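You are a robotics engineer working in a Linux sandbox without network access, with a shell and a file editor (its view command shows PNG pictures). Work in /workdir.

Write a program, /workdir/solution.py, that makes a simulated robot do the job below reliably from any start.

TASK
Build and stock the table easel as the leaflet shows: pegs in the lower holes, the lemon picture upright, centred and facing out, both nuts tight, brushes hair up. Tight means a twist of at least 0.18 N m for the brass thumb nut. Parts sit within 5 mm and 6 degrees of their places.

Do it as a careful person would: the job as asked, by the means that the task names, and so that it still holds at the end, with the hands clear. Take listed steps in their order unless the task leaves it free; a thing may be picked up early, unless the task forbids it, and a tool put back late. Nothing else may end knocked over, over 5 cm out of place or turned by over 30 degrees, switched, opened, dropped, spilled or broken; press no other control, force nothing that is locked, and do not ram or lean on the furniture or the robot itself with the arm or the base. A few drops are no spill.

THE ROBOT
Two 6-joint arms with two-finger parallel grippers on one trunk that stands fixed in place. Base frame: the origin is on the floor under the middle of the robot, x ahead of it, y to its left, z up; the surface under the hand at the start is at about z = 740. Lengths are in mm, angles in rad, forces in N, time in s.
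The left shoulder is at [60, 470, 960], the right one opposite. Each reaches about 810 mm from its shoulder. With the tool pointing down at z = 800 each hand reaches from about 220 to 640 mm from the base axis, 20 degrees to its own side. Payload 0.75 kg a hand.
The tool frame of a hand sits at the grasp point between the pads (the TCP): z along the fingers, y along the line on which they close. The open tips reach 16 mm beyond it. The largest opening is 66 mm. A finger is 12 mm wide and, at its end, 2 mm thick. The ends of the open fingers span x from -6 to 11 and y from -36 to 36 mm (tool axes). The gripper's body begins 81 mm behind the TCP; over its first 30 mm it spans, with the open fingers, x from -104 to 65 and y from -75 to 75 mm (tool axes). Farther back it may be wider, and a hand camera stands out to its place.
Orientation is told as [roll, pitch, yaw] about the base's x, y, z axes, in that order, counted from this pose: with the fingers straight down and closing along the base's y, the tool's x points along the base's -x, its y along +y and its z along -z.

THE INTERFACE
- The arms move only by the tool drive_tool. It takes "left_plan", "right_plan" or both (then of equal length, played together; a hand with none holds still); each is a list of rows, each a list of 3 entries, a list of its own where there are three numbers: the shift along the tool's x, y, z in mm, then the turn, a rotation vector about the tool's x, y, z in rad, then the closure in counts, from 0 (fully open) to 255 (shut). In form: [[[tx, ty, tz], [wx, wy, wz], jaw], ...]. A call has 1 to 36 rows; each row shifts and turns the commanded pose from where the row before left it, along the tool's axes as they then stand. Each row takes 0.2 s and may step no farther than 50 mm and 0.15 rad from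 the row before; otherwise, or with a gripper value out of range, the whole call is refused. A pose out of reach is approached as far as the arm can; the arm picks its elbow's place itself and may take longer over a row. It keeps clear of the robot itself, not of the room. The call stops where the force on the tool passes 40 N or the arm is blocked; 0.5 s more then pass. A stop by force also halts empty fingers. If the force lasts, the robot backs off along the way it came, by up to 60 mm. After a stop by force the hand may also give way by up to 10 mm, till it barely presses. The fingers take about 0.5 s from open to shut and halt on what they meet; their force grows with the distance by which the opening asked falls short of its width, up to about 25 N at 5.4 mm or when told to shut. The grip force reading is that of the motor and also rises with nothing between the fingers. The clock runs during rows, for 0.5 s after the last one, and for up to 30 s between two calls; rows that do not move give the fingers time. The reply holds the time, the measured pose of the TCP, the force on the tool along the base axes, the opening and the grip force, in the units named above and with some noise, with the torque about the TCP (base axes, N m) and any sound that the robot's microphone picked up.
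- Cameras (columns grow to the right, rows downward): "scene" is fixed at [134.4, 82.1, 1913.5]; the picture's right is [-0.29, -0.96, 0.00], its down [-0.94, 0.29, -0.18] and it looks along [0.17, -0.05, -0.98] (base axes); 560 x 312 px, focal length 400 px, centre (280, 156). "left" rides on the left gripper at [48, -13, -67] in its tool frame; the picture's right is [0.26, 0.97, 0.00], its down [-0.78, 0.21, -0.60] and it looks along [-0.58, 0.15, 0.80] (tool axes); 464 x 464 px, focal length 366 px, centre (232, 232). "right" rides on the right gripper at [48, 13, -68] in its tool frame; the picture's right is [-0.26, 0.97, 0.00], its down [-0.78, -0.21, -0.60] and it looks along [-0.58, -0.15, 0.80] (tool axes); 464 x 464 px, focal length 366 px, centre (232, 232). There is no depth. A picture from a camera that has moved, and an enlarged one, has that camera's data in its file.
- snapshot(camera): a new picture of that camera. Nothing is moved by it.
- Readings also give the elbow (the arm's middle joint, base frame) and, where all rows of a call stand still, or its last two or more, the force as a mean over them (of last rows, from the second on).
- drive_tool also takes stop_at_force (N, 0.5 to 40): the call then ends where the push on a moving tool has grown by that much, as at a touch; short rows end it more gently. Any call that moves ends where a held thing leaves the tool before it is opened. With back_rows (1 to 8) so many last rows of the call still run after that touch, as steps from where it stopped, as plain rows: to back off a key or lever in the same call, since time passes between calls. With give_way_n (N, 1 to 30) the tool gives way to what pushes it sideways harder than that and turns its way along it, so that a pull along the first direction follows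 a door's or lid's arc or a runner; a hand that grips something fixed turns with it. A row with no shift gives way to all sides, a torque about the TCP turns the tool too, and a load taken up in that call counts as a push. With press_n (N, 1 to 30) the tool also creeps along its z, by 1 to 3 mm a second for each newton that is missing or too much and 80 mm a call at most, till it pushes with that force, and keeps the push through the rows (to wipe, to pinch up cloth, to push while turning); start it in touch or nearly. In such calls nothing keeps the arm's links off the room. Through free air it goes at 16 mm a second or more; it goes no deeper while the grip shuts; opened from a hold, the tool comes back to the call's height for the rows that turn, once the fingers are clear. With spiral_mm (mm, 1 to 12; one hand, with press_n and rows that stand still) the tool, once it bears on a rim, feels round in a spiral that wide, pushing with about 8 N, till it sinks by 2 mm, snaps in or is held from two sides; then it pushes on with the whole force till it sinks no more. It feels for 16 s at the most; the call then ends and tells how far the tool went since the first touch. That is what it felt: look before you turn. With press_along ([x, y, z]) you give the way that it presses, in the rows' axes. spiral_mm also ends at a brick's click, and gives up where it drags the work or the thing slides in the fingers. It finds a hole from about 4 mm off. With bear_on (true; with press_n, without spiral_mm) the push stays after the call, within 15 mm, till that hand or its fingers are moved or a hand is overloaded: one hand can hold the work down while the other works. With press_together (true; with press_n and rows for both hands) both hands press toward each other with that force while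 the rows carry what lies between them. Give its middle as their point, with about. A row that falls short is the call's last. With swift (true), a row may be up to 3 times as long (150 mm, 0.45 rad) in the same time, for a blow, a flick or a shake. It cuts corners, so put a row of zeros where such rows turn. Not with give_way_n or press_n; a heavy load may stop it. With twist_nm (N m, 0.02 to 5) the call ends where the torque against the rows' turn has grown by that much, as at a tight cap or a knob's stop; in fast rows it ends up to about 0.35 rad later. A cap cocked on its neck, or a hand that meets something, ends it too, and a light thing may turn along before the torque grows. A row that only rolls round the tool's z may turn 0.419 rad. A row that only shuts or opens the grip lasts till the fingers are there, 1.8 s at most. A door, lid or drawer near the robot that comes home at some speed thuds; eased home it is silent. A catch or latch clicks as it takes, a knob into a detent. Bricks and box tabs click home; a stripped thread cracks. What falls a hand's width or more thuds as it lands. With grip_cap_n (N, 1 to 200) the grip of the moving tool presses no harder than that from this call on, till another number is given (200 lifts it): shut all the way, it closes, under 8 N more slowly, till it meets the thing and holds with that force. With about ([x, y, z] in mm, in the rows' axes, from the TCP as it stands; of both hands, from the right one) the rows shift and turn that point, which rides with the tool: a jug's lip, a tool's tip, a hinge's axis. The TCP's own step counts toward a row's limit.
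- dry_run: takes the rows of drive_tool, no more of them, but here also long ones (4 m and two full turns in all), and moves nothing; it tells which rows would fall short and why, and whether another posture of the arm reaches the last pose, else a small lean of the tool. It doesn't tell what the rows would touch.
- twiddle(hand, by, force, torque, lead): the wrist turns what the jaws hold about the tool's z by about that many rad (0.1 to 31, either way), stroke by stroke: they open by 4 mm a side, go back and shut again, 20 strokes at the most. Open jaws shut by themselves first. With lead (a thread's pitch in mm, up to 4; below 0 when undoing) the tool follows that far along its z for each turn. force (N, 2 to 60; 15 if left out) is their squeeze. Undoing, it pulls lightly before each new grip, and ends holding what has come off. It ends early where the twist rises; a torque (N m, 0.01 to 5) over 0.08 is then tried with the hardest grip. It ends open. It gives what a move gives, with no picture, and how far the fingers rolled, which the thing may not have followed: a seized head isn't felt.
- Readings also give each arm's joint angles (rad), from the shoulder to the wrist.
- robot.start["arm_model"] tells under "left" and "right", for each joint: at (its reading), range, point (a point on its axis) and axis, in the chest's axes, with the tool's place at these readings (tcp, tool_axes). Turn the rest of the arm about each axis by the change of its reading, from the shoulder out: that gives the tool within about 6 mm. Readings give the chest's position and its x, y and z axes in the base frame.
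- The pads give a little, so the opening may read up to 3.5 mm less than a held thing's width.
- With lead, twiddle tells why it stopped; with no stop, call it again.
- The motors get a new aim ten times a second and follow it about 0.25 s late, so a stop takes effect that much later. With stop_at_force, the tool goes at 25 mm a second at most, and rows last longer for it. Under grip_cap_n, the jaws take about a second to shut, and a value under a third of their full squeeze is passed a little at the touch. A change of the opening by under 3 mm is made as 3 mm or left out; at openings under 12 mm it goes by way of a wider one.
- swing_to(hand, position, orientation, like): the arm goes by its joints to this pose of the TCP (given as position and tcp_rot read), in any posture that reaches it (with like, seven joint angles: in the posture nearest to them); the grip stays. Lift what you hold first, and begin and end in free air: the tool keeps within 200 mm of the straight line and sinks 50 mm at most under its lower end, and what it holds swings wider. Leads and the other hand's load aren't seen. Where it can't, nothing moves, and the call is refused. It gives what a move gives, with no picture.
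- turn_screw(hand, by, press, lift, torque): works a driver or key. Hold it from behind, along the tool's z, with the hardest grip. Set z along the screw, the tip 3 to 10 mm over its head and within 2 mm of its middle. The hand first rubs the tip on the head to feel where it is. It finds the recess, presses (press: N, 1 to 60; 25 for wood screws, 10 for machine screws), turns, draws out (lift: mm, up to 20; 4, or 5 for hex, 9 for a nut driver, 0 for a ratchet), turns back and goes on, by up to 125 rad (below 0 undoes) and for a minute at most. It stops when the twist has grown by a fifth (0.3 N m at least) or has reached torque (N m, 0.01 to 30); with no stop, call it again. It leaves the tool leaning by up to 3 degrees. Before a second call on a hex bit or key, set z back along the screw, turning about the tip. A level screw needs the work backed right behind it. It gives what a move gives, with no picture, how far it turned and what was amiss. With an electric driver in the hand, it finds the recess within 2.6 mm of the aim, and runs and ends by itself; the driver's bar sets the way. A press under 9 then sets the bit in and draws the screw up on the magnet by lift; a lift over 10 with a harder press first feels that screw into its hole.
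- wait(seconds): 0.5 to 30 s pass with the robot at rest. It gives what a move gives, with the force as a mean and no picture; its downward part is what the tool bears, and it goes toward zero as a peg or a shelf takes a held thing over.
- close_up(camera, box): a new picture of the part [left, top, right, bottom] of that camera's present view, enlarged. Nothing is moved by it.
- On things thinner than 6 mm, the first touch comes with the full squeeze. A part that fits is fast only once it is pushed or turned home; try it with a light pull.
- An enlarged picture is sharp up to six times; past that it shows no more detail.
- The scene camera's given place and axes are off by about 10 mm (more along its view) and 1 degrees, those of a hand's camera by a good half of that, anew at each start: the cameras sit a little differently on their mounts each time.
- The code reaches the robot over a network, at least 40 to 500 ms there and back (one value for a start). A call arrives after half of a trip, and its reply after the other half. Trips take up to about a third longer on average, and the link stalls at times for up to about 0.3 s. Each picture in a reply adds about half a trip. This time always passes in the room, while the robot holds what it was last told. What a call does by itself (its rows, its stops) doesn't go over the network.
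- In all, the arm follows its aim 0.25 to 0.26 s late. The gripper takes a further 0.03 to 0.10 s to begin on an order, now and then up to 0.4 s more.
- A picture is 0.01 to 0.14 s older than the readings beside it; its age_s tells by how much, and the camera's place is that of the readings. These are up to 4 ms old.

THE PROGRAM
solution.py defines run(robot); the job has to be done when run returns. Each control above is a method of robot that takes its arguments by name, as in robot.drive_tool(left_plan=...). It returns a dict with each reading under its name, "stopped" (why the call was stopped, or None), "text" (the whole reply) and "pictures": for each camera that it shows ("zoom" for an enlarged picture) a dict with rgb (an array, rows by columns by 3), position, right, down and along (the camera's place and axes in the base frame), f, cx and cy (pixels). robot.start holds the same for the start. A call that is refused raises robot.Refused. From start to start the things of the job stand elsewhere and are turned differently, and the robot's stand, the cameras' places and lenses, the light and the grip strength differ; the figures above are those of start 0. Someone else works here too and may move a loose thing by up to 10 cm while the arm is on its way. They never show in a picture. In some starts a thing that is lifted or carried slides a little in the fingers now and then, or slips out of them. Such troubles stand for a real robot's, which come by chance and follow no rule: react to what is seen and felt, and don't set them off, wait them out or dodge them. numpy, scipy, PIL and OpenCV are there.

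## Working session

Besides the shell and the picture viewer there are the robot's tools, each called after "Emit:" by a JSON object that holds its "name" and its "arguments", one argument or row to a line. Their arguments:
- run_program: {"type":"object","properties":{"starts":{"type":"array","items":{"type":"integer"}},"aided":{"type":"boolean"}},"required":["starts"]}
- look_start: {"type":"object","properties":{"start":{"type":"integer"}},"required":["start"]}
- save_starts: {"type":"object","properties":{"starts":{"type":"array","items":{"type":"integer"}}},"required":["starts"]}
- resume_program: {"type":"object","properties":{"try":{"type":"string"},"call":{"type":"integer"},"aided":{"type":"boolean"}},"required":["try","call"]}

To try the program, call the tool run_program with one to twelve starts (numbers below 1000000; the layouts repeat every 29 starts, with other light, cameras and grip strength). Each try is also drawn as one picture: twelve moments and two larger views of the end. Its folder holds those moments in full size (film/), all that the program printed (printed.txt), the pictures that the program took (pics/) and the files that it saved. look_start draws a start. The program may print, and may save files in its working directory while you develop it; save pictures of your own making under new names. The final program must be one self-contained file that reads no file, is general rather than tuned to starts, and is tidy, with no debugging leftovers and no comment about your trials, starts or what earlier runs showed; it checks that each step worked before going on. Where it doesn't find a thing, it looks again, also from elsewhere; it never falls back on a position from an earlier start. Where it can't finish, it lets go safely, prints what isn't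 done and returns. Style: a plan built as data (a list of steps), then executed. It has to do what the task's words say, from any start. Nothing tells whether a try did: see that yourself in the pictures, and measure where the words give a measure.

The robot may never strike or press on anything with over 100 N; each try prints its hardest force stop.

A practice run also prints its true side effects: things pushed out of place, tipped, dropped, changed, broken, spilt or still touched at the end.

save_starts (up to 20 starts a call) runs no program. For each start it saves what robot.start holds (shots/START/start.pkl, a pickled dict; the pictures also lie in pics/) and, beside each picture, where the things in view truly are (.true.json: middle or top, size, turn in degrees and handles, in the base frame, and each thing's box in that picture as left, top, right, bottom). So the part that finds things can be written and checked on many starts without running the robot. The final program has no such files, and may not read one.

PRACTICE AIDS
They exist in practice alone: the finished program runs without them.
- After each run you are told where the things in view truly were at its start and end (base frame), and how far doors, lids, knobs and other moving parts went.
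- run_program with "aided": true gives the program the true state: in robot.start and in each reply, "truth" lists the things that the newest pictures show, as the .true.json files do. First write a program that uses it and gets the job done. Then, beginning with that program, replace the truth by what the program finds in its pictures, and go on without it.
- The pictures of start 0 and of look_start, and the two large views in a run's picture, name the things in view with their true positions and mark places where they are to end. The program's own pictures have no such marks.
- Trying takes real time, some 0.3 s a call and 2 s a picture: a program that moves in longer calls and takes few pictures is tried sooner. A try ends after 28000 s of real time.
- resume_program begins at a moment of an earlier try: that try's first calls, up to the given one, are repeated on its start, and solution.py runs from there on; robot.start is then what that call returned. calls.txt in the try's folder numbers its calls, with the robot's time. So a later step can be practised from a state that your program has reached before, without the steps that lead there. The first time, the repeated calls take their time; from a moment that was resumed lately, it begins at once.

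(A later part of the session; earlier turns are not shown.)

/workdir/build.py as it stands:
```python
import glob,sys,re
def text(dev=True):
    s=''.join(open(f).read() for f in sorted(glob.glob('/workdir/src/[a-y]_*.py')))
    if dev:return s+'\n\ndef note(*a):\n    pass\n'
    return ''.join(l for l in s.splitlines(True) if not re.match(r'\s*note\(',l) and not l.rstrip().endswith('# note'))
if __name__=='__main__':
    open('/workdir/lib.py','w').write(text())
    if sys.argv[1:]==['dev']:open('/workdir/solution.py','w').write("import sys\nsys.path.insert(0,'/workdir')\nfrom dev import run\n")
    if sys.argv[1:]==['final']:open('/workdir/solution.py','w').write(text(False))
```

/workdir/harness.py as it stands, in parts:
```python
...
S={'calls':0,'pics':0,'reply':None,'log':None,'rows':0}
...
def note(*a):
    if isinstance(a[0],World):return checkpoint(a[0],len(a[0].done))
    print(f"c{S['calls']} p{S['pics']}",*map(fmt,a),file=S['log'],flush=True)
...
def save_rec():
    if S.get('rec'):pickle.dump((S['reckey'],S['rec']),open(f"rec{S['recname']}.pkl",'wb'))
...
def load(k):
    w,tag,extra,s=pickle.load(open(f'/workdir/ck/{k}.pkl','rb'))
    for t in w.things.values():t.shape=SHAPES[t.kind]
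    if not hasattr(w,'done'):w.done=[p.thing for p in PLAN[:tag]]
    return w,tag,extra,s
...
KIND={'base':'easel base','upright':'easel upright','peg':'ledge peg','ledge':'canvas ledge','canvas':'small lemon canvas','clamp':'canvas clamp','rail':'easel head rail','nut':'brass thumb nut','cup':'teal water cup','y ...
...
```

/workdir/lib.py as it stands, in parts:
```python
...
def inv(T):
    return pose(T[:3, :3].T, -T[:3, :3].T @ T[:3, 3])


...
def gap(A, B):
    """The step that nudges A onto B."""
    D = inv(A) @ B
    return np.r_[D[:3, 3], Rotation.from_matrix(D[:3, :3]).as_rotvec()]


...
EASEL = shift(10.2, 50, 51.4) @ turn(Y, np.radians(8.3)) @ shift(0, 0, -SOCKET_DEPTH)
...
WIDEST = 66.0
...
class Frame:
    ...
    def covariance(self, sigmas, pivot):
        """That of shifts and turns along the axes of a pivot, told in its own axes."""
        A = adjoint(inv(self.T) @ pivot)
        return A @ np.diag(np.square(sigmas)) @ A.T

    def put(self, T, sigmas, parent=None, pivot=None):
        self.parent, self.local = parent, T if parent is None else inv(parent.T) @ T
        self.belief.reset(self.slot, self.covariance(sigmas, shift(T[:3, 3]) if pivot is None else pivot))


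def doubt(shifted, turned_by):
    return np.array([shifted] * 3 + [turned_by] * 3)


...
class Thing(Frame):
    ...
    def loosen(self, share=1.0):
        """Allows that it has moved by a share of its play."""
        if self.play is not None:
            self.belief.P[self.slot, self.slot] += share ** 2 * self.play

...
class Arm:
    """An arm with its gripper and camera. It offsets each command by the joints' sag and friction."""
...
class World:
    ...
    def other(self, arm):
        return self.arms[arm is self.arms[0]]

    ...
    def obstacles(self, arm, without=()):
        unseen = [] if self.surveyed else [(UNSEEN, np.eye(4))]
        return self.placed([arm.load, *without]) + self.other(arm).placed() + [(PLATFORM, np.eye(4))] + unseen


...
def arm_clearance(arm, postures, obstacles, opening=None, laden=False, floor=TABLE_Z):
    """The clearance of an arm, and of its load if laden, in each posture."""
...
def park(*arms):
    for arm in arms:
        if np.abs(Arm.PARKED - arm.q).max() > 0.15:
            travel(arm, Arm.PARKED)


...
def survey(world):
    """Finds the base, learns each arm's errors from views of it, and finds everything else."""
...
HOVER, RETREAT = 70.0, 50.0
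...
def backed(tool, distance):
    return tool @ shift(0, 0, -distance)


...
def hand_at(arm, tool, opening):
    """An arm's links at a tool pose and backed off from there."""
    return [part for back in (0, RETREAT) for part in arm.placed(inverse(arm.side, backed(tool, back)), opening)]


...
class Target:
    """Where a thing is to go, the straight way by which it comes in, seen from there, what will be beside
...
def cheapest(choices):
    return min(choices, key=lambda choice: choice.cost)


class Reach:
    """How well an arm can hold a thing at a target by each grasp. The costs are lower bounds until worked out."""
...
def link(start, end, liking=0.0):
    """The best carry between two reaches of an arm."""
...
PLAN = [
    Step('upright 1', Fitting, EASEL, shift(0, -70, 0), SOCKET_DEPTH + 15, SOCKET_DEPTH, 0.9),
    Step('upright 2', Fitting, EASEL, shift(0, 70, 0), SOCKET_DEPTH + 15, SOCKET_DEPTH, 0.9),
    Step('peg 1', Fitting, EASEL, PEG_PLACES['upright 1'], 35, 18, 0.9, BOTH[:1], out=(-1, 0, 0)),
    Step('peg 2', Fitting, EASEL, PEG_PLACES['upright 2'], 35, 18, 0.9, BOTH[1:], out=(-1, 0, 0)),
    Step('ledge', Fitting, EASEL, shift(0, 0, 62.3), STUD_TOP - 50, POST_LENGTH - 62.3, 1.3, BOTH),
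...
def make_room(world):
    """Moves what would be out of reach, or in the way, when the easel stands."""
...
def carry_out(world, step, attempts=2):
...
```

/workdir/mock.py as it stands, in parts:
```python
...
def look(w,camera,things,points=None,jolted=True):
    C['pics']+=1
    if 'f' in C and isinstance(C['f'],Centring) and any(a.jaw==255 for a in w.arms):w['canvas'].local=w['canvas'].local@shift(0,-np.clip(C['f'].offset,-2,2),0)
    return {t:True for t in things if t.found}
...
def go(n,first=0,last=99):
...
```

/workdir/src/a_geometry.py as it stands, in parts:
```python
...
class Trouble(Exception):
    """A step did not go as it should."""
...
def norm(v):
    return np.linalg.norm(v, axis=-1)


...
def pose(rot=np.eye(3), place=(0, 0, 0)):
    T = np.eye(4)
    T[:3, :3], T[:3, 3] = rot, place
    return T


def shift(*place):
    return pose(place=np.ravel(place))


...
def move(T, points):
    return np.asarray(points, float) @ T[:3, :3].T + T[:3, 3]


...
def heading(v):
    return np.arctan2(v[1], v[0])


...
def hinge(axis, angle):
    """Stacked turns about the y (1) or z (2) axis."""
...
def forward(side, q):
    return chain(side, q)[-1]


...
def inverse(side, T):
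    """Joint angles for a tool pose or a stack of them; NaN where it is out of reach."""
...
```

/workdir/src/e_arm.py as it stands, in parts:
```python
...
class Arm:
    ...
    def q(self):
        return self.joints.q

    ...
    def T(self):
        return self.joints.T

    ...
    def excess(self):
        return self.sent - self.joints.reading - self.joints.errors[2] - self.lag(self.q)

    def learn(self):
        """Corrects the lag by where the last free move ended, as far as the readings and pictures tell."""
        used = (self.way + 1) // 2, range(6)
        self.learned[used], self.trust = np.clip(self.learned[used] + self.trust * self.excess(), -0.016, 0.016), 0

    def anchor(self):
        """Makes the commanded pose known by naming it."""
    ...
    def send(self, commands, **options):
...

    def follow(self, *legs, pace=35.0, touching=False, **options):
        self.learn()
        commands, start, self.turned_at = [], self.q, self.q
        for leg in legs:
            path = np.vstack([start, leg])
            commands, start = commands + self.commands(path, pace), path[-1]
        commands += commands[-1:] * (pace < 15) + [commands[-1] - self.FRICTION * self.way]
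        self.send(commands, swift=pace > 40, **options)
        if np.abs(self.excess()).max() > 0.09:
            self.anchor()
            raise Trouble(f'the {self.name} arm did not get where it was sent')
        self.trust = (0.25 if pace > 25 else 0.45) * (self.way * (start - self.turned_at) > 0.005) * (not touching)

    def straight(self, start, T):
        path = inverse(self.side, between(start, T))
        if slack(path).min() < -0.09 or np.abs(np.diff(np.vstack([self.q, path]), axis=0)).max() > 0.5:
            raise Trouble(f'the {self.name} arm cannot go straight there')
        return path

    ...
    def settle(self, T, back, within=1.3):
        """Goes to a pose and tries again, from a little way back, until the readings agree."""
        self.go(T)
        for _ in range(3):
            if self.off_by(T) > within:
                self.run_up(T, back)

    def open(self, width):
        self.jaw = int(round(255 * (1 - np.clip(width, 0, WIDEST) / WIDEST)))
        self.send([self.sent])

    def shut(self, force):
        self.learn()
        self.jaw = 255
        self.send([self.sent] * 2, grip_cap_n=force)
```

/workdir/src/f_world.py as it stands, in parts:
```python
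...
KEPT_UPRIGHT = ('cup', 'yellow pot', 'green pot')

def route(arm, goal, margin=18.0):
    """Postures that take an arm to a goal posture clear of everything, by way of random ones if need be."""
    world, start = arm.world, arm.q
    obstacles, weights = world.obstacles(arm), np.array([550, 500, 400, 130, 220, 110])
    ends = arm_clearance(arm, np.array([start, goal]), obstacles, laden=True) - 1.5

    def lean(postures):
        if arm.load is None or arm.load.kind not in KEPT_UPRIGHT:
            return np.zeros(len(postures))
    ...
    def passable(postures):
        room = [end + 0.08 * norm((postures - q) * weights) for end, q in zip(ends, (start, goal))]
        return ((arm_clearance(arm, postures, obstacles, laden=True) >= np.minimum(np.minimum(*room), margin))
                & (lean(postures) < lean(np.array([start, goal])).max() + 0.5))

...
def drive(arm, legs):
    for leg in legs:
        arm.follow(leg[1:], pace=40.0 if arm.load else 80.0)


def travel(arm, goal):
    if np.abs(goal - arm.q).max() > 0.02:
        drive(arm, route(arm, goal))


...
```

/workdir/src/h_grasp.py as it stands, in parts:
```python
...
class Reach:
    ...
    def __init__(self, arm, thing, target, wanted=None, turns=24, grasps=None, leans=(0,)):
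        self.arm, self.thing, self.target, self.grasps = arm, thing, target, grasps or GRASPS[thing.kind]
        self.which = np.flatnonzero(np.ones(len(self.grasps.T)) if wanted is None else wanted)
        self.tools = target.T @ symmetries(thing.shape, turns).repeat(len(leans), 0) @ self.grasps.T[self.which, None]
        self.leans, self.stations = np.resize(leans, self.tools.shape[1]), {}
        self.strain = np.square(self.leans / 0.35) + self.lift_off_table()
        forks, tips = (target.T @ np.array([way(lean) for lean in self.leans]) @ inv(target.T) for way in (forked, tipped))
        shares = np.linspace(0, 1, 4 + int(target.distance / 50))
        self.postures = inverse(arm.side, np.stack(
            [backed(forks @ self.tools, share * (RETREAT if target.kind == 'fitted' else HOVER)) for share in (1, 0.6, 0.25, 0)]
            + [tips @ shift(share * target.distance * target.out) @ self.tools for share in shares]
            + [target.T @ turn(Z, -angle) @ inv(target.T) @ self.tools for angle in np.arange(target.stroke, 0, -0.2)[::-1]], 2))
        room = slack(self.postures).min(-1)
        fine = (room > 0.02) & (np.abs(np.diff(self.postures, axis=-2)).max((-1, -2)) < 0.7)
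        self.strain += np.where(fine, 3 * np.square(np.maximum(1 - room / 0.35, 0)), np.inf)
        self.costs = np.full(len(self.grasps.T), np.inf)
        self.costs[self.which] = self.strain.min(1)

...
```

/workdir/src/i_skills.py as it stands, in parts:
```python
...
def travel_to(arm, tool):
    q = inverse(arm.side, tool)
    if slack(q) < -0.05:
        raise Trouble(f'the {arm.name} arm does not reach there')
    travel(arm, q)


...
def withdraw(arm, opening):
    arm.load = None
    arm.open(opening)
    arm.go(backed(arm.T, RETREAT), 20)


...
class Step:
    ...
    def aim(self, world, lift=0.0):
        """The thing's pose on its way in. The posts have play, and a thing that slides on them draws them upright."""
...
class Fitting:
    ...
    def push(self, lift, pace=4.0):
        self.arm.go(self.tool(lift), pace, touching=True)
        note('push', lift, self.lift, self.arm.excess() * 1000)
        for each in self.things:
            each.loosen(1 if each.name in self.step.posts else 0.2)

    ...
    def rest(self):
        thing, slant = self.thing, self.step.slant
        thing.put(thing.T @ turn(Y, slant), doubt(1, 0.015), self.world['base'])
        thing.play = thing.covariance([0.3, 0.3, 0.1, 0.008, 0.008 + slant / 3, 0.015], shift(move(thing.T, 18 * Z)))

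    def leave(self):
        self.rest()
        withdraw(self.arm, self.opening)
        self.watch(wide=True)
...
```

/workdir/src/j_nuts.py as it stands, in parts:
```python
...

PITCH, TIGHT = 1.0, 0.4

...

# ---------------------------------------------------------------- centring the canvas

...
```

View /workdir/v/a.png

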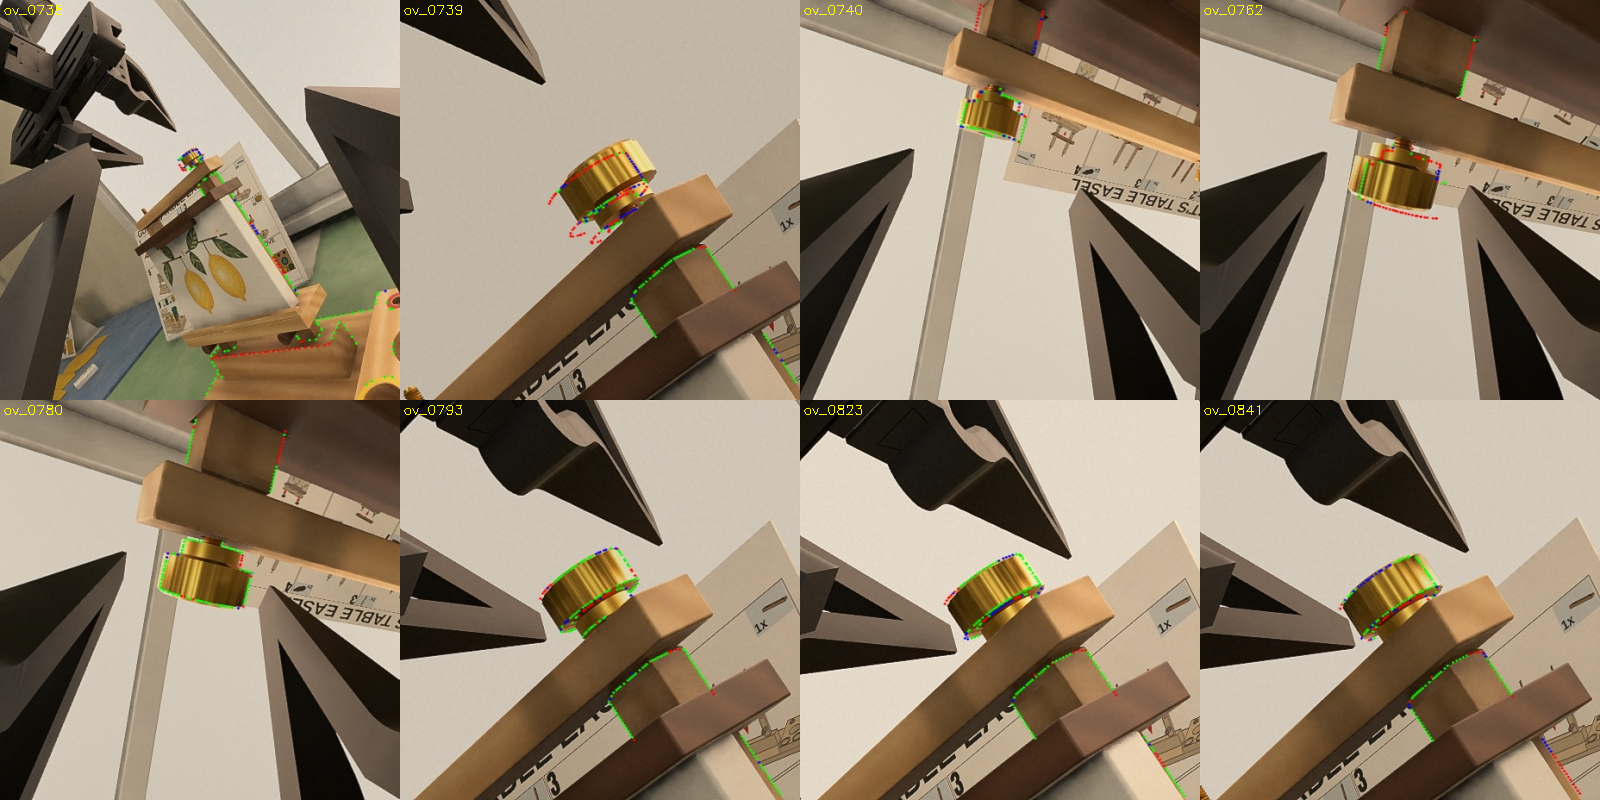

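```bash
cd /workdir; python3 - <<'E'
def sub(f,a,b,n=1):
    s=open(f).read();assert s.count(a)>=1,(f,a);open(f,'w').write(s.replace(a,b) if n==0 else s.replace(a,b,n))
f='src/e_arm.py'
s=open(f).read();i=s.index('    def follow(');j=s.index('    def straight(')
s=s[:i]+'''    def follow(self, *legs, pace=35.0, touching=False, **options):
        """Moves through the postures of some legs, at one pace or at one for each leg."""
        self.learn()
        commands, start, self.turned_at, paces = [], self.q, self.q, np.resize(pace, len(legs))
        for leg, pace in zip(legs, paces):
            path = np.vstack([start, leg])
            commands, start = commands + self.commands(path, pace), path[-1]
        commands += commands[-1:] * int(pace < 15) + [commands[-1] - self.FRICTION * self.way]
        self.send(commands, swift=bool(paces.max() > 40), **options)
        if np.abs(self.excess()).max() > 0.09:
            self.anchor()
            raise Trouble(f'the {self.name} arm did not get where it was sent')
        self.trust = (0.25 if pace > 25 else 0.45) * (self.way * (start - self.turned_at) > 0.005) * (not touching)

'''+s[j:];open(f,'w').write(s)
f='src/j_nuts.py'
s=open(f).read();i=s.index('PITCH, TIGHT');j=s.index('# ---------------------------------------------------------------- centring')
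s=s[:i]+'''PITCH, TIGHT, RAIL_THICKNESS = 1.0, 0.35, 13.3


def round_stud(arm, seat, grip, start, end):
    """Postures that swing a hand clockwise round a stud, since it cannot stand over it and roll."""
    return inverse(arm.side, seat @ hinge(2, -np.linspace(start, end, 25)[1:]) @ grip)


class Threading(Fitting):
    """A nut is set on its stud and turned under a light push until the stud is in it."""

    def room_needed(self):
        turns = hinge(2, -np.linspace(0, self.step.stroke, 4))
        tools = self.step.aim(self.world) @ turns @ self.spin @ inv(self.thing.local)
        return super().room_needed() + [part for tool in tools for part in hand_at(self.arm, tool, WIDEST)]

    def swing(self, angle):
        seat, grip = self.step.aim(self.world, self.step.entry - 3.5), self.spin @ inv(self.thing.local)
        self.arm.follow(round_stud(self.arm, seat, grip, 0, angle), pace=25, touching=True)
        self.spin = self.spin @ turn(Z, -angle)
        self.thing.loosen(0.3)

    def bear_on(self):
        self.push(self.step.entry - 3, 2)
        self.swing(self.step.stroke)
        self.watch()
        if self.lift > self.step.entry - 3:
            self.swing(-self.step.stroke)

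    def sink(self):
        return True


class Tightening:
    """A nut is run down its stud in strokes, until the torque tells twice that it is tight."""

    def __init__(self, world, step):
        self.world, self.step, self.nut = world, step, world[step.thing]
        self.nut.play = self.nut.covariance([2, 2, 0.7, 0.006, 0.006, 0.001], self.nut.T)
        self.stroke, self.carry, self.grip = self.longest_stroke()
        self.arm = self.carry.arm

    @property
    def seat(self):
        return pose(self.step.aim(self.world)[:3, :3], self.nut.T[:3, 3])

    @property
    def lift(self):
        return move(inv(self.world['rail'].T), self.nut.T[:3, 3])[2] - RAIL_THICKNESS

    def longest_stroke(self):
        lift, choices = np.clip(self.lift, 0, self.step.entry), []
        seated = self.seat @ shift(0, 0, -lift)
        for stroke in (2.4, 2.0, 1.7, 1.4, 1.1, 0.8, 0.6, 0.4):
            target = Target(seated @ shift(0, 0, 1.5), seated[:3, 2], lift, stroke=stroke)
            reaches = [Reach(arm, self.nut, target, turns=48) for arm in self.world.arms]
            choices.append((stroke, cheapest(link(reach, reach) for reach in reaches)))
        stroke, carry = min(choices, key=lambda choice: choice[1].cost + 6 / choice[0])
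        note('strokes', [(s, c.cost) for s, c in choices], stroke)
        if carry.cost == np.inf:
            raise Trouble(f'the {self.nut.name} cannot be turned')
        return stroke, carry, inv(seated) @ carry.pick.tool

    def watch(self):
        for share in (1, 2, 3):
            self.nut.loosen(share)
            self.world['rail'].loosen()
            seen = self.world.look(self.arm.camera, [self.nut, self.world['rail']])
            note('  see', list(seen.values()), self.nut.quality, self.world['rail'].quality, self.lift, self.step.lift(self.world))
            if seen[self.nut]:
                return
        raise Trouble(f'the {self.nut.name} is not seen on its stud')

    def begin(self):
        arm = self.arm
        if arm_clearance(arm, arm.q[None], [(self.nut.shape, self.nut.T)])[0] < 15:
            withdraw(arm, self.carry.pick.opening)
        park(self.world.other(arm))
        arm.open(self.carry.pick.opening)
        travel_to(arm, backed(self.seat @ self.grip, RETREAT))
        self.watch()
        arm.settle(self.seat @ self.grip, -6 * arm.T[:3, 2], 2)
        self.watch()

    def turn(self, angle):
        """Makes a stroke, lets go and swings back. True if the torque ended the stroke."""
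        arm, seat, resisted = self.arm, self.seat, False
        start = gap(arm.T, seat @ self.grip)  # note
        arm.shut(200)
        if not -5 < arm.width - self.carry.width < 2.5:
            raise Trouble(f'the {self.nut.name} was not grasped well')
        grip = inv(seat) @ arm.T
        try:
            arm.follow(round_stud(arm, seat, grip, 0, angle), pace=40 if self.lift > 1.5 else 25, touching=True,
                       twist_nm=TIGHT)
        except Stopped as stop:
            resisted, angle = 'torque' in str(stop), -heading((inv(seat) @ arm.T @ inv(grip))[:3, 0])
        note('stroke', self.lift, resisted, angle, start[:3], gap(arm.T, seat @ turn(Z, -angle) @ grip)[:3])
        self.nut.local = self.nut.local @ shift(0, 0, -PITCH * angle / (2 * np.pi))
        arm.open(min(self.carry.pick.opening, 46))
        arm.follow(round_stud(arm, self.seat, self.grip, angle, 0.08), round_stud(arm, self.seat, self.grip, 0.08, 0),
                   pace=(60, 12))
        return resisted

    def run(self):
        try:
            self.begin()
            stops = 0
            for count in range(int(2 * np.pi * self.step.entry / PITCH / self.stroke)):
                resisted = self.turn(min(self.stroke, 0.6) if stops else self.stroke)
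                if resisted or count % 3 == 2:
                    self.watch()
                stops = stops + 1 if resisted and self.lift < 2 else 0
                if stops == 2:
                    return
            raise Trouble(f'the {self.nut.name} does not get tight')
        finally:
            withdraw(self.arm, self.carry.pick.opening)


'''+s[j:];open(f,'w').write(s)
f='src/i_skills.py'
sub(f,'''shift(move(thing.T, 18 * Z)))

    def leave''','''shift(move(thing.T, 18 * Z)))
        if self.step.posts:
            thing.play += thing.covariance([0, 0, 0, 0.006, 0.008, 0], self.world['base'].T @ EASEL @ shift(18 * Z))

    def leave''')
E
cat > dev.py <<'E'
from harness import *
def tr(t):
    c=[x for x in S.get('truth') or [] if x['name']==KIND[t.kind] and norm(np.array(x['centre'])-t.middle)<40]
    return [(x['centre'],x['yaw']) for x in c]
def stairs(w,step):
    f=Tightening(w,step);f.begin();note(w)
    for t in (.25,.45,.55,.7,.9):
        lib.TIGHT=t;r=f.turn(.45);f.watch();note('STAIR',t,r,tr(f.nut),tr(w['base']))
        if not r:break
    lib.TIGHT=.35
    withdraw(f.arm,f.carry.pick.opening)
def run(robot):
    w,tag,f=begin(robot)
    try:
        if tag is None:survey(w)
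        S['rec']=[];note(w)
        if not getattr(w,'roomy',0):make_room(w);w.roomy=1;note(w)
        if w['nut 1'].parent and 'nut 1' not in w.done:
            w.done.append('nut 1');w['nut 1'].put(w['nut 1'].T,doubt(1,.01),w['base'])
            for n in('rail','clamp','canvas'):w[n].play+=w[n].covariance([0,0,0,.006,.008,0],w['base'].T@EASEL@shift(18*Z))
        for k,step in enumerate(PLAN):
            if k<len(w.done):continue
            note('STEP',step.thing,step.skill.__name__)
            try:carry_out(w,step,1 if step.skill is Tightening else 2)
            except Trouble:
                if step.skill is not Tightening:raise
                w.done.append(step.thing)
            note('truth',tr(w[step.thing]),tr(w['canvas']),tr(w['base']));note(w)
            if k==9:stairs(w,step);note(w)
    except Exception as e:
        note(traceback.format_exc());print('FAILED',repr(e))
    save_rec()
E
python3 build.py dev; cat v/mock_all.txt | tail -n +15 | cut -c1-400; export OMP_NUM_THREADS=1; python3 mock.py 1:7; tail -12 v/mock1.log | cut -c1-200
```

```text
10|[514. 150.]|?peg 2|room |upr L1|upr L1|peg L0|peg L0|led L11>L5|can R9^L3|cla R7^L1|rai L1|nut R5>L1|nut L2.0|nut L1|nut L2.4|can |gre R1|yel L2|cup R1|red R1|blu R0|cpu|43|rows|7167|584|365
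11|[564.  50.]|room  54s|upr L2|upr L1|peg R1|peg L2|led L13>L8|can R7/0.15|cla R9^L1|rai L1>R9^L1|nut R7>L2|nut L1.1|nut R5>L1|nut L1.7|can |gre R1|yel R2|cup R0|red R0|blu R0|cpu|89|rows|8368|715|375
ledge: no way was found for the right arm
12|[464. -50.]|room |upr L4|upr L1|peg R0|peg R1|led L9^FAIL(the ledge could not be put in its place)|can R1|cla L1|rai L5|nut R2|nut R2.0|nut R3|nut L2.0|can |gre R1|yel R1|cup R0|red R0|blu R0|cpu|36|rows|6473|516|302
Traceback (most recent call last):
  File "/workdir/snap/mock.py", line 53, in <module>
    for a in sys.argv[1:]:go(*map(int,a.split(':')))
                          ~~^^^^^^^^^^^^^^^^^^^^^^^^
  File "/workdir/snap/mock.py", line 35, in go
    S['log']=open(f'v/mock{n}.log','w');w=t_plan.ideal(n);out=[];t0=time.time();C.update(rows=0,calls=0,pics=0);C.pop('f',0)
                                          ~~~~~~~~~~~~^^^
  File "/workdir/snap/t_plan.py", line 12, in ideal
    b=[t['centre'][:2] for t in tr if t['name']=='easel base'];b=b[0] if b else BASE[n]
                                                                                ~~~~^^^
KeyError: 13
14|[514. 150.]|room |upr L1|upr L1|peg R4L1|peg L0|led L10|can R8/0.43^L0|cla L2|rai L2|nut R5>L1|nut L2.0|nut L3|nut L2.4|can |gre R1|yel L1|cup R1|red R1|blu R0|cpu|38|rows|7177|582|361
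yellow pot: no way was found for the right arm
1|[514. 100.]|?peg 2|rai L3|nut L0|nut L1.7|nut L1|nut L2.0|can |gre R1|yel R2FAIL(the yellow pot could not be put in its place)|cup R0|red R0|blu R0|cpu|16|rows|6634|484|164
c0 p0 shut 10.00 11.00 (-0.00 0.00 0.00 -0.00 0.00 -0.00)
c0 p0 held True - 10.00 (-0.00 0.00 0.00 0.00 0.00 0.00)
c0 p0 views 30 (1.44 1.67 2.06 2.32)
c0 p0 watch lift 34.0 miss 0.00 (0.00 0.00 0.00 0.00 0.00 -0.00) [[- -] [- -] [- -]]
c0 p0   align 1 21.50 0.00
c0 p0 watch lift 21.5 miss 0.00 (0.00 0.00 0.00 0.00 -0.00 -0.00) [[- -] [- -]]
c0 p0 push 13.50 13.50 (0.00 0.00 0.00 0.00 0.00 0.00)
c0 p0 watch lift 13.5 miss 0.00 (0.00 0.00 0.00 0.00 -0.00 -0.00) [[- -] [- -]]
c0 p0 push -0.50 -0.50 (0.00 0.00 0.00 0.00 0.00 0.00)
c0 p0 watch lift -0.5 miss 0.00 (0.00 0.00 0.00 0.00 -0.00 -0.00) [[- -] [- -] [- -]]
c0 p0 watch lift -0.5 miss 0.00 (0.00 0.00 0.00 0.00 -0.00 -0.00) [[- -] [- -] [- -]]
c0 p0 astray blue brush [0.50 1.00]
```

```bash
cd /workdir; export OMP_NUM_THREADS=1; cat > t_r.py <<'E'
from mock import *
import mock
r0=lib.route
def route(arm,goal,*a):
    try:return r0(arm,goal,*a)
    except Trouble:
        w=arm.world;ob=w.obstacles(arm);qs=np.array([arm.q,goal])
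        print(arm.name,arm.load and arm.load.name,arm.width,qs,arm_clearance(arm,qs,ob,laden=True),forward(arm.side,qs)[:,:3,3],forward(arm.side,qs)[:,:3,2],traceback.format_stack()[-4][:120])
        print(arm_clearance(arm,np.linspace(*qs,15),ob,laden=True),w.other(arm).q)
        raise
lib.route=route
for a in sys.argv[1:]:go(*map(int,a.split(':')))
E
python3 t_r.py 1:13 7:13 12:4:5 0:13
```

```text
1|[514. 100.]|?peg 2|gre R1|yel R2|cup R0|red R0|blu R0|cpu|7|rows|929|121|85
7|[514.  50.]|gre R1|yel R1|cup R0|red R0|blu R0|cpu|21|rows|897|116|85
12|[464. -50.]|led L9^R3|cpu|4|rows|318|40|50
0|[464.  50.]|gre R1|yel L2|cup R0|red R0|blu R0|cpu|11|rows|807|116|85
```

```bash
cd /workdir; export OMP_NUM_THREADS=1; python3 t_r.py 1:7 7 12:0:5 | cut -c1-330; tail -4 v/mock_all.txt | cut -c1-500
```

```text
right yellow pot 30.5 [[ 0.75  0.71  1.44 -0.5   0.6  -2.2 ]
 [ 0.79  0.76  1.27  0.35  0.66  2.48]] [26.72 14.9 ] [[ 517.91 -117.25  812.08]
 [ 459.54   -6.77  830.08]] [[ 0.49  0.09 -0.87]
 [ 0.17  0.47 -0.87]]   File "/workdir/lib.py", line 1979, in begin
    travel_to(self.arm, self.tool(self.step.clear))

[26.72 15.35  5.62  1.88 -1.76 -6.28 -7.12 -5.84 -4.68 -3.61 -3.89 -1.46  2.06  8.22 14.9 ] [-0.9 -0.5  1.7  0.   1.5  0. ]
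yellow pot: no way was found for the right arm
1|[514. 100.]|?peg 2|rai L3|nut L0|nut L1.7|nut L1|nut L2.0|can |gre R1|yel R2FAIL(the yellow pot could not be put in its place)|cup R0|red R0|blu R0|cpu|17|rows|6634|484|164
right green pot 30.5 [[-0.54  0.76  1.82  1.11  1.44 -2.61]
 [ 1.06  0.74  1.77 -1.77  0.99  2.47]] [29.5 14.9] [[ 449.7  -497.12  813.21]
 [ 455.75 -100.    831.21]] [[ 0.2   0.92 -0.34]
 [ 0.94 -0.   -0.34]]   File "/workdir/lib.py", line 1979, in begin
    travel_to(self.arm, self.tool(self.step.clear))

[ 29.5    8.54  -9.45 -19.04 -22.1  -26.7  -30.11 -28.26 -22.18 -12.39  -7.22 -10.81  -9.29  11.47  14.9 ] [-0.9 -0.5  1.7 -0.   1.5  0. ]
green pot: no way was found for the right arm
7|[514.  50.]|room  15s|upr L1|upr L1|peg R1|peg R4>L0|led L7|can R12/0.43^L3|cla R6>L2|rai L7|nut R2|nut L1.1|nut L1|nut L2.0|can |gre R1FAIL(the green pot could not be put in its place)|yel R1|cup R0|red R0|blu R0|cpu|62|rows|8911|703|352
right None 25.105882352941176 [[ 1.1   0.73  1.42 -1.12  0.47 -0.82]
 [-0.9  -0.5   1.7   0.    1.5   0.  ]] [24.21 30.  ] [[ 415.09   49.32  850.89]
 [ 229.97 -684.19 1179.9 ]] [[ 0.66  0.38 -0.65]
 [ 0.27 -0.33 -0.9 ]]   File "/workdir/lib.py", line 1735, in take
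    park(world.other(arm))

[24.21  4.48 -7.52  2.43 30.   30.   30.   30.   30.   30.   30.   30.   30.   30.   30.  ] [ 0.74  0.28  1.85 -0.1   0.55 -0.76]
ledge: no way was found for the right arm
12|[464. -50.]|room |upr L4|upr L1|peg R0|peg R1|led L9^FAIL(the ledge could not be put in its place)|cpu|20|rows|643|74|74
    b=[t['centre'][:2] for t in tr if t['name']=='easel base'];b=b[0] if b else BASE[n]
                                                                                ~~~~^^^
KeyError: 13
14|[514. 150.]|room |upr L1|upr L1|peg R4L1|peg L0|led L10|can R8/0.43^L0|cla L2|rai L2|nut R5>L1|nut L2.0|nut L3|nut L2.4|can |gre R1|yel L1|cup R1|red R1|blu R0|cpu|38|rows|7177|582|361
```

```bash
cd /workdir; python3 - <<'E'
def sub(f,a,b,n=1):
    s=open(f).read();assert s.count(a)>=1,(f,a);open(f,'w').write(s.replace(a,b) if n==0 else s.replace(a,b,n))
f='src/f_world.py'
sub(f,'''    if np.abs(goal - arm.q).max() > 0.02:
        drive(arm, route(arm, goal))
''','''    """Takes an arm to a posture; the other arm makes way if need be."""
    other = arm.world.other(arm)
    if np.abs(goal - arm.q).max() > 0.02:
        try:
            legs = route(arm, goal)
        except Trouble:
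            if not other.load:
                drive(other, route(other, Arm.PARKED))
            legs = route(arm, goal, 10.0, 1.2)
        drive(arm, legs)
''')
sub(f,"def route(arm, goal, margin=18.0):","def route(arm, goal, margin=18.0, sway=0.5):")
sub(f,".max() + 0.5))",".max() + sway))")
f='src/h_grasp.py'
sub(f,'''        self.costs = np.full(len(self.grasps.T), np.inf)
''','''        self.strain += (0.2 if thing.kind in KEPT_UPRIGHT else 0.03) * np.nan_to_num(self.postures[..., 4, 5]) ** 2
        self.costs = np.full(len(self.grasps.T), np.inf)
''')
E
python3 build.py dev; export OMP_NUM_THREADS=1; tail -3 v/mock_all.txt | cut -c1-600; pgrep -a -f mock.py
```

```text
                                                                                ~~~~^^^
KeyError: 13
14|[514. 150.]|room |upr L1|upr L1|peg R4L1|peg L0|led L10|can R8/0.43^L0|cla L2|rai L2|nut R5>L1|nut L2.0|nut L3|nut L2.4|can |gre R1|yel L1|cup R1|red R1|blu R0|cpu|38|rows|7177|582|361
6610 sh -c for n in 0 1 2 3 5 6 7 8 9 10 11 12 13 14 15 16 17 18 19; do timeout 600 python3 mock.py $n; done
6801 timeout 600 python3 mock.py 15
```

Emit:
{"name": "resume_program", "arguments": {
  "try": "031_start4",
  "call": 729,
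  "aided": true
}}

```text
start 4: the program ran to its end; ended at 2786 s after 460 calls; force stops 0; side effects: none; picture: runs/034_start4/film.png
truly, at the start (base frame, mm): easel upright middle [433.0, 320.0, 747.0], turned -92.0 degrees; easel upright middle [436.0, 370.0, 747.0], turned -91.0 degrees; canvas ledge middle [417.0, 532.0, 750.0], turned 167.0 degrees; small lemon canvas middle [578.0, -238.0, 811.0], turned -85.0 degrees; canvas clamp middle [364.0, -142.0, 750.0], turned 73.0 degrees; easel head rail middle [514.0, 421.0, 747.0], turned -6.0 degrees; teal water cup middle [364.0, -309.0, 768.0], turned 74.0 degrees; little yellow pot middle [387.0, 42.0, 760.0], turned 170.0 degrees; little green pot middle [268.0, -161.0, 760.0], turned -36.0 degrees; short red brush middle [488.0, -291.0, 819.0], turned -86.0 degrees; short blue brush middle [485.0, -251.0, 819.0], turned -86.0 degrees; brass thumb nut middle [291.0, 61.0, 748.0], turned 170.0 degrees; brass thumb nut middle [469.0, -400.0, 748.0], turned 95.0 degrees; peg holder middle [484.0, -231.0, 752.0], turned -86.0 degrees; canvas holder middle [578.0, -238.0, 752.0], turned -85.0 degrees; easel base middle [514.0, 100.0, 767.0], turned -90.0 degrees
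truly, at the end (base frame, mm): canvas ledge middle [523.0, 154.0, 829.0], turned -88.0 degrees; small lemon canvas middle [530.0, 154.0, 898.0], turned -88.0 degrees; canvas clamp middle [550.0, 155.0, 962.0], turned -88.0 degrees; easel head rail middle [565.0, 154.0, 998.0], turned -88.0 degrees; teal water cup middle [364.0, -309.0, 768.0], turned 74.0 degrees; little yellow pot middle [387.0, 42.0, 760.0], turned 170.0 degrees; little green pot middle [471.0, -48.0, 780.0], turned -133.0 degrees; short red brush middle [488.0, -291.0, 819.0], turned -86.0 degrees; short blue brush middle [485.0, -251.0, 819.0], turned -86.0 degrees; brass thumb nut middle [570.0, 85.0, 1017.0], turned -95.0 degrees; brass thumb nut middle [565.0, 225.0, 1013.0], turned -165.0 degrees; easel base middle [518.0, 103.0, 767.0], turned -88.0 degrees; peg holder middle [484.0, -231.0, 752.0], turned -86.0 degrees; canvas holder middle [577.0, -238.0, 752.0], turned -85.0 degrees
nut 1: the nut 1 is not seen on its stud
nut 2: the nut 2 does not get tight
green pot: the green pot is not seen in the hand
yellow pot: the yellow pot is not where it was
yellow pot: the yellow pot is not where it was
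FAILED Trouble('the yellow pot could not be put in its place')
```

```bash
cd /workdir; grep -v "  missed\|  found" runs/034_start4/log.txt | cut -c1-170 | head -150
```

```text
c730 p0 CHECKPOINT 8 t=1446.0 1446.0_0.44_0.47 rows 0 wall 1 cpu 1
c730 p0 STEP nut 1 Tightening
c730 p0 strokes [[2.40 inf] [2.00 inf] [1.70 2.04] [1.40 1.66] [1.10 1.29] [0.80 1.24] [0.60 0.55] [0.40 0.39]] 1.70
c737 p1   see [False True] 0.17 0.58 3.91 5.10
c738 p2   see [False True] 0.13 0.61 4.04 5.11
c739 p3   see [False True] 0.26 0.63 4.11 5.12
c741 p3 TROUBLE the nut 1 is not seen on its stud
c741 p3 truth [[[564.00 80.00 1017.00] -73.00]] [[[527.00 147.00 901.00] -91.00]] [[[514.00 100.00 767.00] -90.00]]
c742 p3 CHECKPOINT 10 t=1467.3 1467.3_0.97_-0.90 rows 56 wall 16 cpu 2
c742 p3 strokes [[2.40 inf] [2.00 inf] [1.70 2.07] [1.40 1.62] [1.10 1.46] [0.80 1.12] [0.60 0.46] [0.40 0.41]] 1.70
c745 p4   see [True True] 0.57 0.69 5.32 6.25
c749 p5   see [True True] 0.83 0.83 4.85 5.97
c750 p5 CHECKPOINT 10 t=1481.6 1481.6_0.87_-0.90 rows 93 wall 27 cpu 4
c752 p5 stroke 4.85 False 0.45 (-0.80 -0.19 1.91) (-0.05 -2.31 -0.94)
c755 p6   see [True True] 0.80 0.83 4.76 5.87
c755 p6 STAIR 0.25 False [[[565.00 81.00 1017.00] -97.00]] [[[514.00 100.00 767.00] -90.00]]
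c758 p6 CHECKPOINT 10 t=1498.0 1498.0_0.93_-0.90 rows 133 wall 46 cpu 4
c758 p6 STEP nut 2 Threading
c758 p6 take nut 2 right 6.94 lean 0 open 53.50 pad (-0.00 -0.00 13.00) along (0.06 0.09 -0.99) table
c762 p7 hover True 0.75 (0.04 -0.00 -0.01 -0.00 -0.00 -0.00)
c764 p8 near True 0.73 (0.05 -0.02 0.00 -0.00 0.00 -0.00)
c765 p8 at (-0.82 0.72 0.06 -0.00 -0.00 -0.00)
c766 p8 shut 24.80 25.50 (-0.43 -0.59 0.06 0.00 0.00 -0.00)
c768 p9 held True 0.67 24.80 (0.57 -0.16 -2.32 0.13 0.38 0.05)
c776 p10 down (-0.05 0.32 0.74 0.00 -0.00 0.00)
c779 p11 left True 0.65 (-0.68 0.27 -0.01 0.00 -0.00 0.00)
c780 p11 CHECKPOINT 10 t=1545.7 1545.7_-0.89_1.02 rows 285 wall 97 cpu 6
c780 p11 take nut 2 left 3.05 lean 0 open 53.50 pad (-0.00 -0.00 13.00) along (0.14 0.80 -0.59) fitted
c785 p12 hover True 0.69 (0.05 -0.18 -0.15 -0.00 0.00 0.00)
c787 p13 near True 0.72 (0.04 -0.20 -0.15 -0.00 0.00 0.00)
c790 p13 at (-1.08 -0.55 0.34 0.00 -0.00 -0.00)
c791 p13 shut 24.80 25.50 (0.72 -1.42 0.25 0.00 0.01 -0.00)
c793 p14 held True 1.00 24.80 (0.38 -0.10 -0.41 0.26 -0.10 -0.30)
c794 p14 CHECKPOINT 10 t=1575.6 1575.6_0.98_-0.91 rows 380 wall 125 cpu 7
c797 p15 views 30 (1.35 1.55 1.55 1.62)
c801 p18 watch lift 27.9 miss 5.59 (-4.85 2.84 -0.07 0.01 -0.12 0.21) [[0.87 0.42 -] [0.91 0.61 -] [1.00 0.64 -]]
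c805 p18   align 4 14.49 1.72
c807 p20 watch lift 14.6 miss 1.89 (-1.71 0.79 -0.03 -0.07 0.06 -0.02) [[0.96 0.69 -] [0.87 0.61 -]]
c808 p20   align 1 14.66 0.56
c809 p20 push 9.20 10.66 (0.47 1.43 1.87 -1.17 3.52 1.22)
c812 p22 watch lift 6.9 miss 1.84 (-1.27 -1.32 -0.00 0.36 0.73 0.01) [[0.73 0.75 -] [0.75 0.40 -]]
c814 p24 watch lift 6.8 miss 1.80 (-1.25 -1.30 -0.01 0.41 0.80 -0.18) [[0.72 0.67 -] [0.73 0.39 -]]
c819 p27 watch lift 7.3 miss 1.64 (-0.84 -1.40 0.00 -0.80 1.06 -0.27) [[0.41 - -] [0.81 0.73 -] [0.81 0.33 -]]
c819 p27 astray nut 2 [7.42 1.39]
c819 p27 truth [[[565.00 218.00 1019.00] -139.00]] [[[528.00 147.00 901.00] -91.00]] [[[514.00 100.00 767.00] -90.00]]
c820 p27 CHECKPOINT 11 t=1625.9 1625.9_0.52_0.60 rows 546 wall 194 cpu 9
c820 p27 STEP nut 2 Tightening
c820 p27 strokes [[2.40 3.09] [2.00 1.33] [1.70 1.33] [1.40 1.30] [1.10 1.31] [0.80 0.71] [0.60 0.36] [0.40 0.34]] 2.00
c824 p28   see [True True] 0.72 0.88 7.37 7.98
c826 p29   see [True True] 0.70 0.81 6.53 7.15
c828 p29 stroke 6.53 False 2.00 (0.67 1.29 3.11) (0.74 -0.18 -0.64)
c832 p29 stroke 6.22 False 2.00 (0.35 -1.20 0.39) (0.13 0.20 0.53)
c836 p29 stroke 5.90 False 2.00 (0.45 1.20 1.41) (0.67 -0.06 -0.14)
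c839 p30   see [True True] 0.67 0.78 5.05 5.68
c841 p30 stroke 5.05 False 2.00 (0.02 1.48 1.26) (1.20 1.17 -1.19)
c845 p30 stroke 4.74 False 2.00 (1.20 0.02 -0.35) (1.21 1.50 -0.71)
c849 p30 stroke 4.42 False 2.00 (-0.64 -0.99 -0.33) (1.14 0.83 -0.56)
c852 p31   see [True True] 0.86 0.76 3.88 4.50
c854 p31 stroke 3.88 False 2.00 (-0.96 0.50 2.06) (0.55 0.51 -1.04)
c858 p31 stroke 3.57 False 2.00 (1.25 1.40 -0.04) (1.54 1.55 -1.07)
c862 p31 stroke 3.25 False 2.00 (0.00 -1.47 -0.22) (1.37 2.34 -0.87)
c865 p32   see [True True] 0.84 0.75 2.91 3.51
c867 p32 stroke 2.91 False 2.00 (1.00 0.49 1.34) (1.76 1.03 -1.26)
c871 p32 stroke 2.59 False 2.00 (0.85 0.50 -0.28) (1.40 0.68 -0.63)
c875 p32 stroke 2.28 False 2.00 (-0.42 -0.03 0.30) (1.26 1.28 -0.84)
c878 p33   see [True True] 0.85 0.83 1.82 2.39
c880 p33 stroke 1.82 False 2.00 (-0.32 1.10 2.30) (1.38 0.52 -0.76)
c885 p33 stroke 1.50 False 2.00 (-1.06 0.59 -0.82) (1.64 0.61 -1.08)
c890 p33 stroke 1.18 False 2.00 (0.16 0.11 -0.60) (2.37 0.91 -2.33)
c893 p34   see [True True] 0.94 0.77 0.99 1.53
c896 p34 stroke 0.99 False 2.00 (1.83 2.53 -0.37) (1.59 0.71 -0.56)
c901 p34 stroke 0.67 False 2.00 (-0.52 -1.68 -0.66) (1.81 1.84 -0.90)
c906 p34 stroke 0.35 False 2.00 (-0.05 -0.37 1.05) (0.92 0.82 -0.68)
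c909 p35   see [True True] 0.92 0.77 0.05 0.62
c912 p35 stroke 0.05 False 2.00 (-0.76 -0.16 1.79) (2.55 2.03 -2.60)
c917 p35 stroke -0.27 False 2.00 (-1.38 -0.16 -0.87) (7.09 3.98 -6.83)
c922 p35 stroke -0.59 False 2.00 (1.42 -1.88 -0.17) (10.98 4.73 -10.72)
c925 p36   see [True True] 0.78 0.75 -0.27 0.31
c928 p36 stroke -0.27 False 2.00 (1.52 -1.24 -3.68) (3.99 3.27 -3.66)
c933 p36 stroke -0.59 False 2.00 (-0.73 2.37 -1.05) (6.67 5.21 -8.55)
c938 p36 stroke -0.91 False 2.00 (0.40 -0.09 0.50) (10.28 4.77 -9.01)
c941 p37   see [True True] 0.85 0.87 -0.08 0.36
c944 p37 stroke -0.08 False 2.00 (-0.87 0.54 1.17) (11.00 5.63 -9.73)
c949 p37 stroke -0.40 False 2.00 (-1.09 -1.95 -0.33) (9.47 6.27 -9.04)
c954 p37 stroke -0.72 False 2.00 (-0.48 0.18 -1.19) (8.75 6.32 -9.37)
c957 p38   see [True True] 0.86 0.80 -0.07 0.33
c960 p38 stroke -0.07 False 2.00 (-2.85 0.52 1.25) (8.12 4.55 -9.31)
c965 p38 STOP stopped in row 9 (left hand): the held thing left the tool; the commanded pose is now the measured one
c966 p38 stroke -0.39 False 1.91 (0.03 -1.69 0.88) (14.38 6.30 -7.04)
c971 p38 STOP stopped in row 13 (left hand): the held thing left the tool; the commanded pose is now the measured one
c972 p38 stroke -0.69 False 2.03 (0.24 -0.05 -0.39) (16.06 6.02 -8.96)
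c975 p39   see [True True] 0.80 0.79 -0.39 -0.72
c978 p39 STOP stopped in row 10 (left hand): the held thing left the tool; the commanded pose is now the measured one
c979 p39 stroke -0.39 False 1.97 (-2.03 5.51 4.02) (17.25 7.00 -8.88)
c984 p39 STOP stopped in row 8 (left hand): the held thing left the tool; the commanded pose is now the measured one
c985 p39 stroke -0.70 False 1.84 (0.63 1.58 -0.95) (16.46 10.53 -9.77)
c990 p39 stroke -1.00 False 2.00 (-0.08 -0.95 -0.14) (9.80 5.27 -10.30)
c993 p40   see [True True] 0.80 0.75 -0.03 -0.52
c996 p40 stroke -0.03 False 2.00 (-2.68 2.63 0.43) (8.94 3.87 -7.87)
c1001 p40 STOP stopped in row 10 (left hand): the held thing left the tool; the commanded pose is now the measured one
c1002 p40 stroke -0.35 False 1.91 (1.29 -0.70 0.13) (14.89 6.33 -9.73)
c1007 p40 stroke -0.66 False 2.00 (-0.17 0.09 -0.13) (8.95 4.74 -9.53)
c1010 p41   see [True True] 0.73 0.75 -0.17 -0.14
c1013 p41 stroke -0.17 False 2.00 (-1.25 0.25 -0.36) (8.69 6.19 -8.35)
c1018 p41 stroke -0.49 False 2.00 (-0.27 -0.46 -0.18) (7.68 4.70 -9.15)
c1022 p41 TROUBLE the nut 2 does not get tight
c1022 p41 truth [[[565.00 225.00 1013.00] -165.00]] [[[530.00 154.00 898.00] -88.00]] [[[518.00 103.00 767.00] -88.00]]
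c1023 p41 CHECKPOINT 12 t=2437.5 2437.5_0.77_-0.91 rows 3596 wall 1295 cpu 15
c1023 p41 STEP canvas Centring
c1026 p42   canvas False 0.07 -0.63
c1028 p43   canvas True 0.88 2.57
c1032 p44   canvas True 0.78 0.02
c1034 p45   canvas True 0.90 0.11
c1035 p45 astray canvas [1.52 1.61]
c1035 p45 truth [[[530.00 154.00 898.00] -88.00]] [[[530.00 154.00 898.00] -88.00]] [[[518.00 103.00 767.00] -88.00]]
c1036 p45 CHECKPOINT 13 t=2461.4 2461.4_0.01_1.15 rows 3665 wall 1315 cpu 17
c1036 p45 STEP green pot Fitting
c1036 p45 take green pot right 1.61 lean 0 open 59.50 pad (-0.00 0.00 32.00) along (-0.00 -0.77 -0.64) fitted
c1041 p46 hover True 0.52 (-0.00 0.01 -0.01 0.00 0.00 0.00)
c1043 p47 near True 0.65 (0.00 0.05 -0.02 0.00 0.00 0.00)
c1047 p47 at (0.16 1.15 0.41 -0.00 0.00 0.00)
c1048 p47 shut 30.20 31.50 (-0.47 2.33 0.34 -0.01 0.00 0.00)
c1050 p48 held True 1.00 30.20 (-1.02 -0.61 1.27 -0.21 -0.16 -0.47)
c1051 p48 CHECKPOINT 13 t=2496.1 2496.1_-0.88_0.60 rows 3774 wall 1348 cpu 17
c1054 p49 views 30 (0.39 0.41 0.43 0.44)
c1059 p52 watch lift 42.2 miss 4.79 (-0.30 4.78 0.00 3.88 2.51 1.36) [[0.53 0.89] [0.36 0.99] [0.38 0.81]]
c1060 p52   align 1 22.90 0.63
c1062 p54 watch lift 29.5 miss 6.84 (1.68 6.63 0.00 1.26 -1.87 -0.47) [[0.58 1.00] [0.06 0.75]]
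c1066 p54   align 4 27.62 2.60
c1067 p54 push 13.50 24.89 (-6.60 14.18 5.13 -21.56 0.70 16.78)
c1071 p54   align 4 24.92 1.88
c1073 p56 watch lift 25.0 miss 3.99 (0.88 3.89 0.00 0.30 -0.40 -0.07) [[0.58 1.00] [0.13 0.43]]
c1077 p56   align 4 14.66 4.12
c1078 p56 push 13.50 10.45 (0.67 -2.93 -5.21 -4.91 -2.02 9.50)
c1080 p58 watch lift 10.5 miss 2.21 (-1.56 -1.63 0.00 -0.17 0.21 0.25) [[0.32 1.00] [0.08 0.38]]
c1081 p58 push -2 6.35 (0.02 9.67 5.53 -9.60 -8.27 9.77)
c1084 p61 watch lift 8.3 miss 8.70 (3.60 8.54 0.00 2.69 -1.35 0.19) [[0.45 0.87] [0.34 1.00] [0.11 0.32]]
c1084 p61 views 30 (1.47 1.48 1.68 1.77)
c1088 p64 watch lift 8.0 miss 8.50 (3.59 8.37 0.00 2.93 -1.17 -0.17) [[0.26 0.78] [0.09 0.64] [0.08 0.33]]
c1088 p64 views 30 (1.37 1.42 1.58 1.59)
c1092 p67 watch lift 8.0 miss 8.29 (3.50 8.18 0.00 2.93 -1.16 -0.18) [[0.34 0.84] [0.07 0.80] [0.08 0.34]]
c1092 p67 views 30 (1.68 1.87 1.92 1.98)
c1096 p70 watch lift 8.0 miss 8.21 (3.41 8.12 0.00 2.93 -1.15 -0.19) [[0.27 0.85] [0.06 0.81] [0.10 0.33]]
c1096 p70 TROUBLE the green pot is not seen in the hand
c1107 p71 down (-1.08 0.93 1.63 0.00 0.00 0.00)
c1110 p72 left True 0.75 (0.52 -13.41 53.79 -1.59 -0.02 -0.03)
c1111 p72 CHECKPOINT 13 t=2626.1 2626.1_-0.88_-0.12 rows 4205 wall 1611 cpu 26
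c1111 p72 take green pot right 3.05 lean 0 open 43.50 pad (-0.00 -0.00 32.00) along (0.15 -0.85 -0.50) fitted
c1115 p73 hover True 0.58 (0.59 1.08 -1.21 -0.01 -0.00 0.00)
c1117 p74 near True 0.63 (0.72 1.05 -1.17 -0.02 -0.01 0.01)
```

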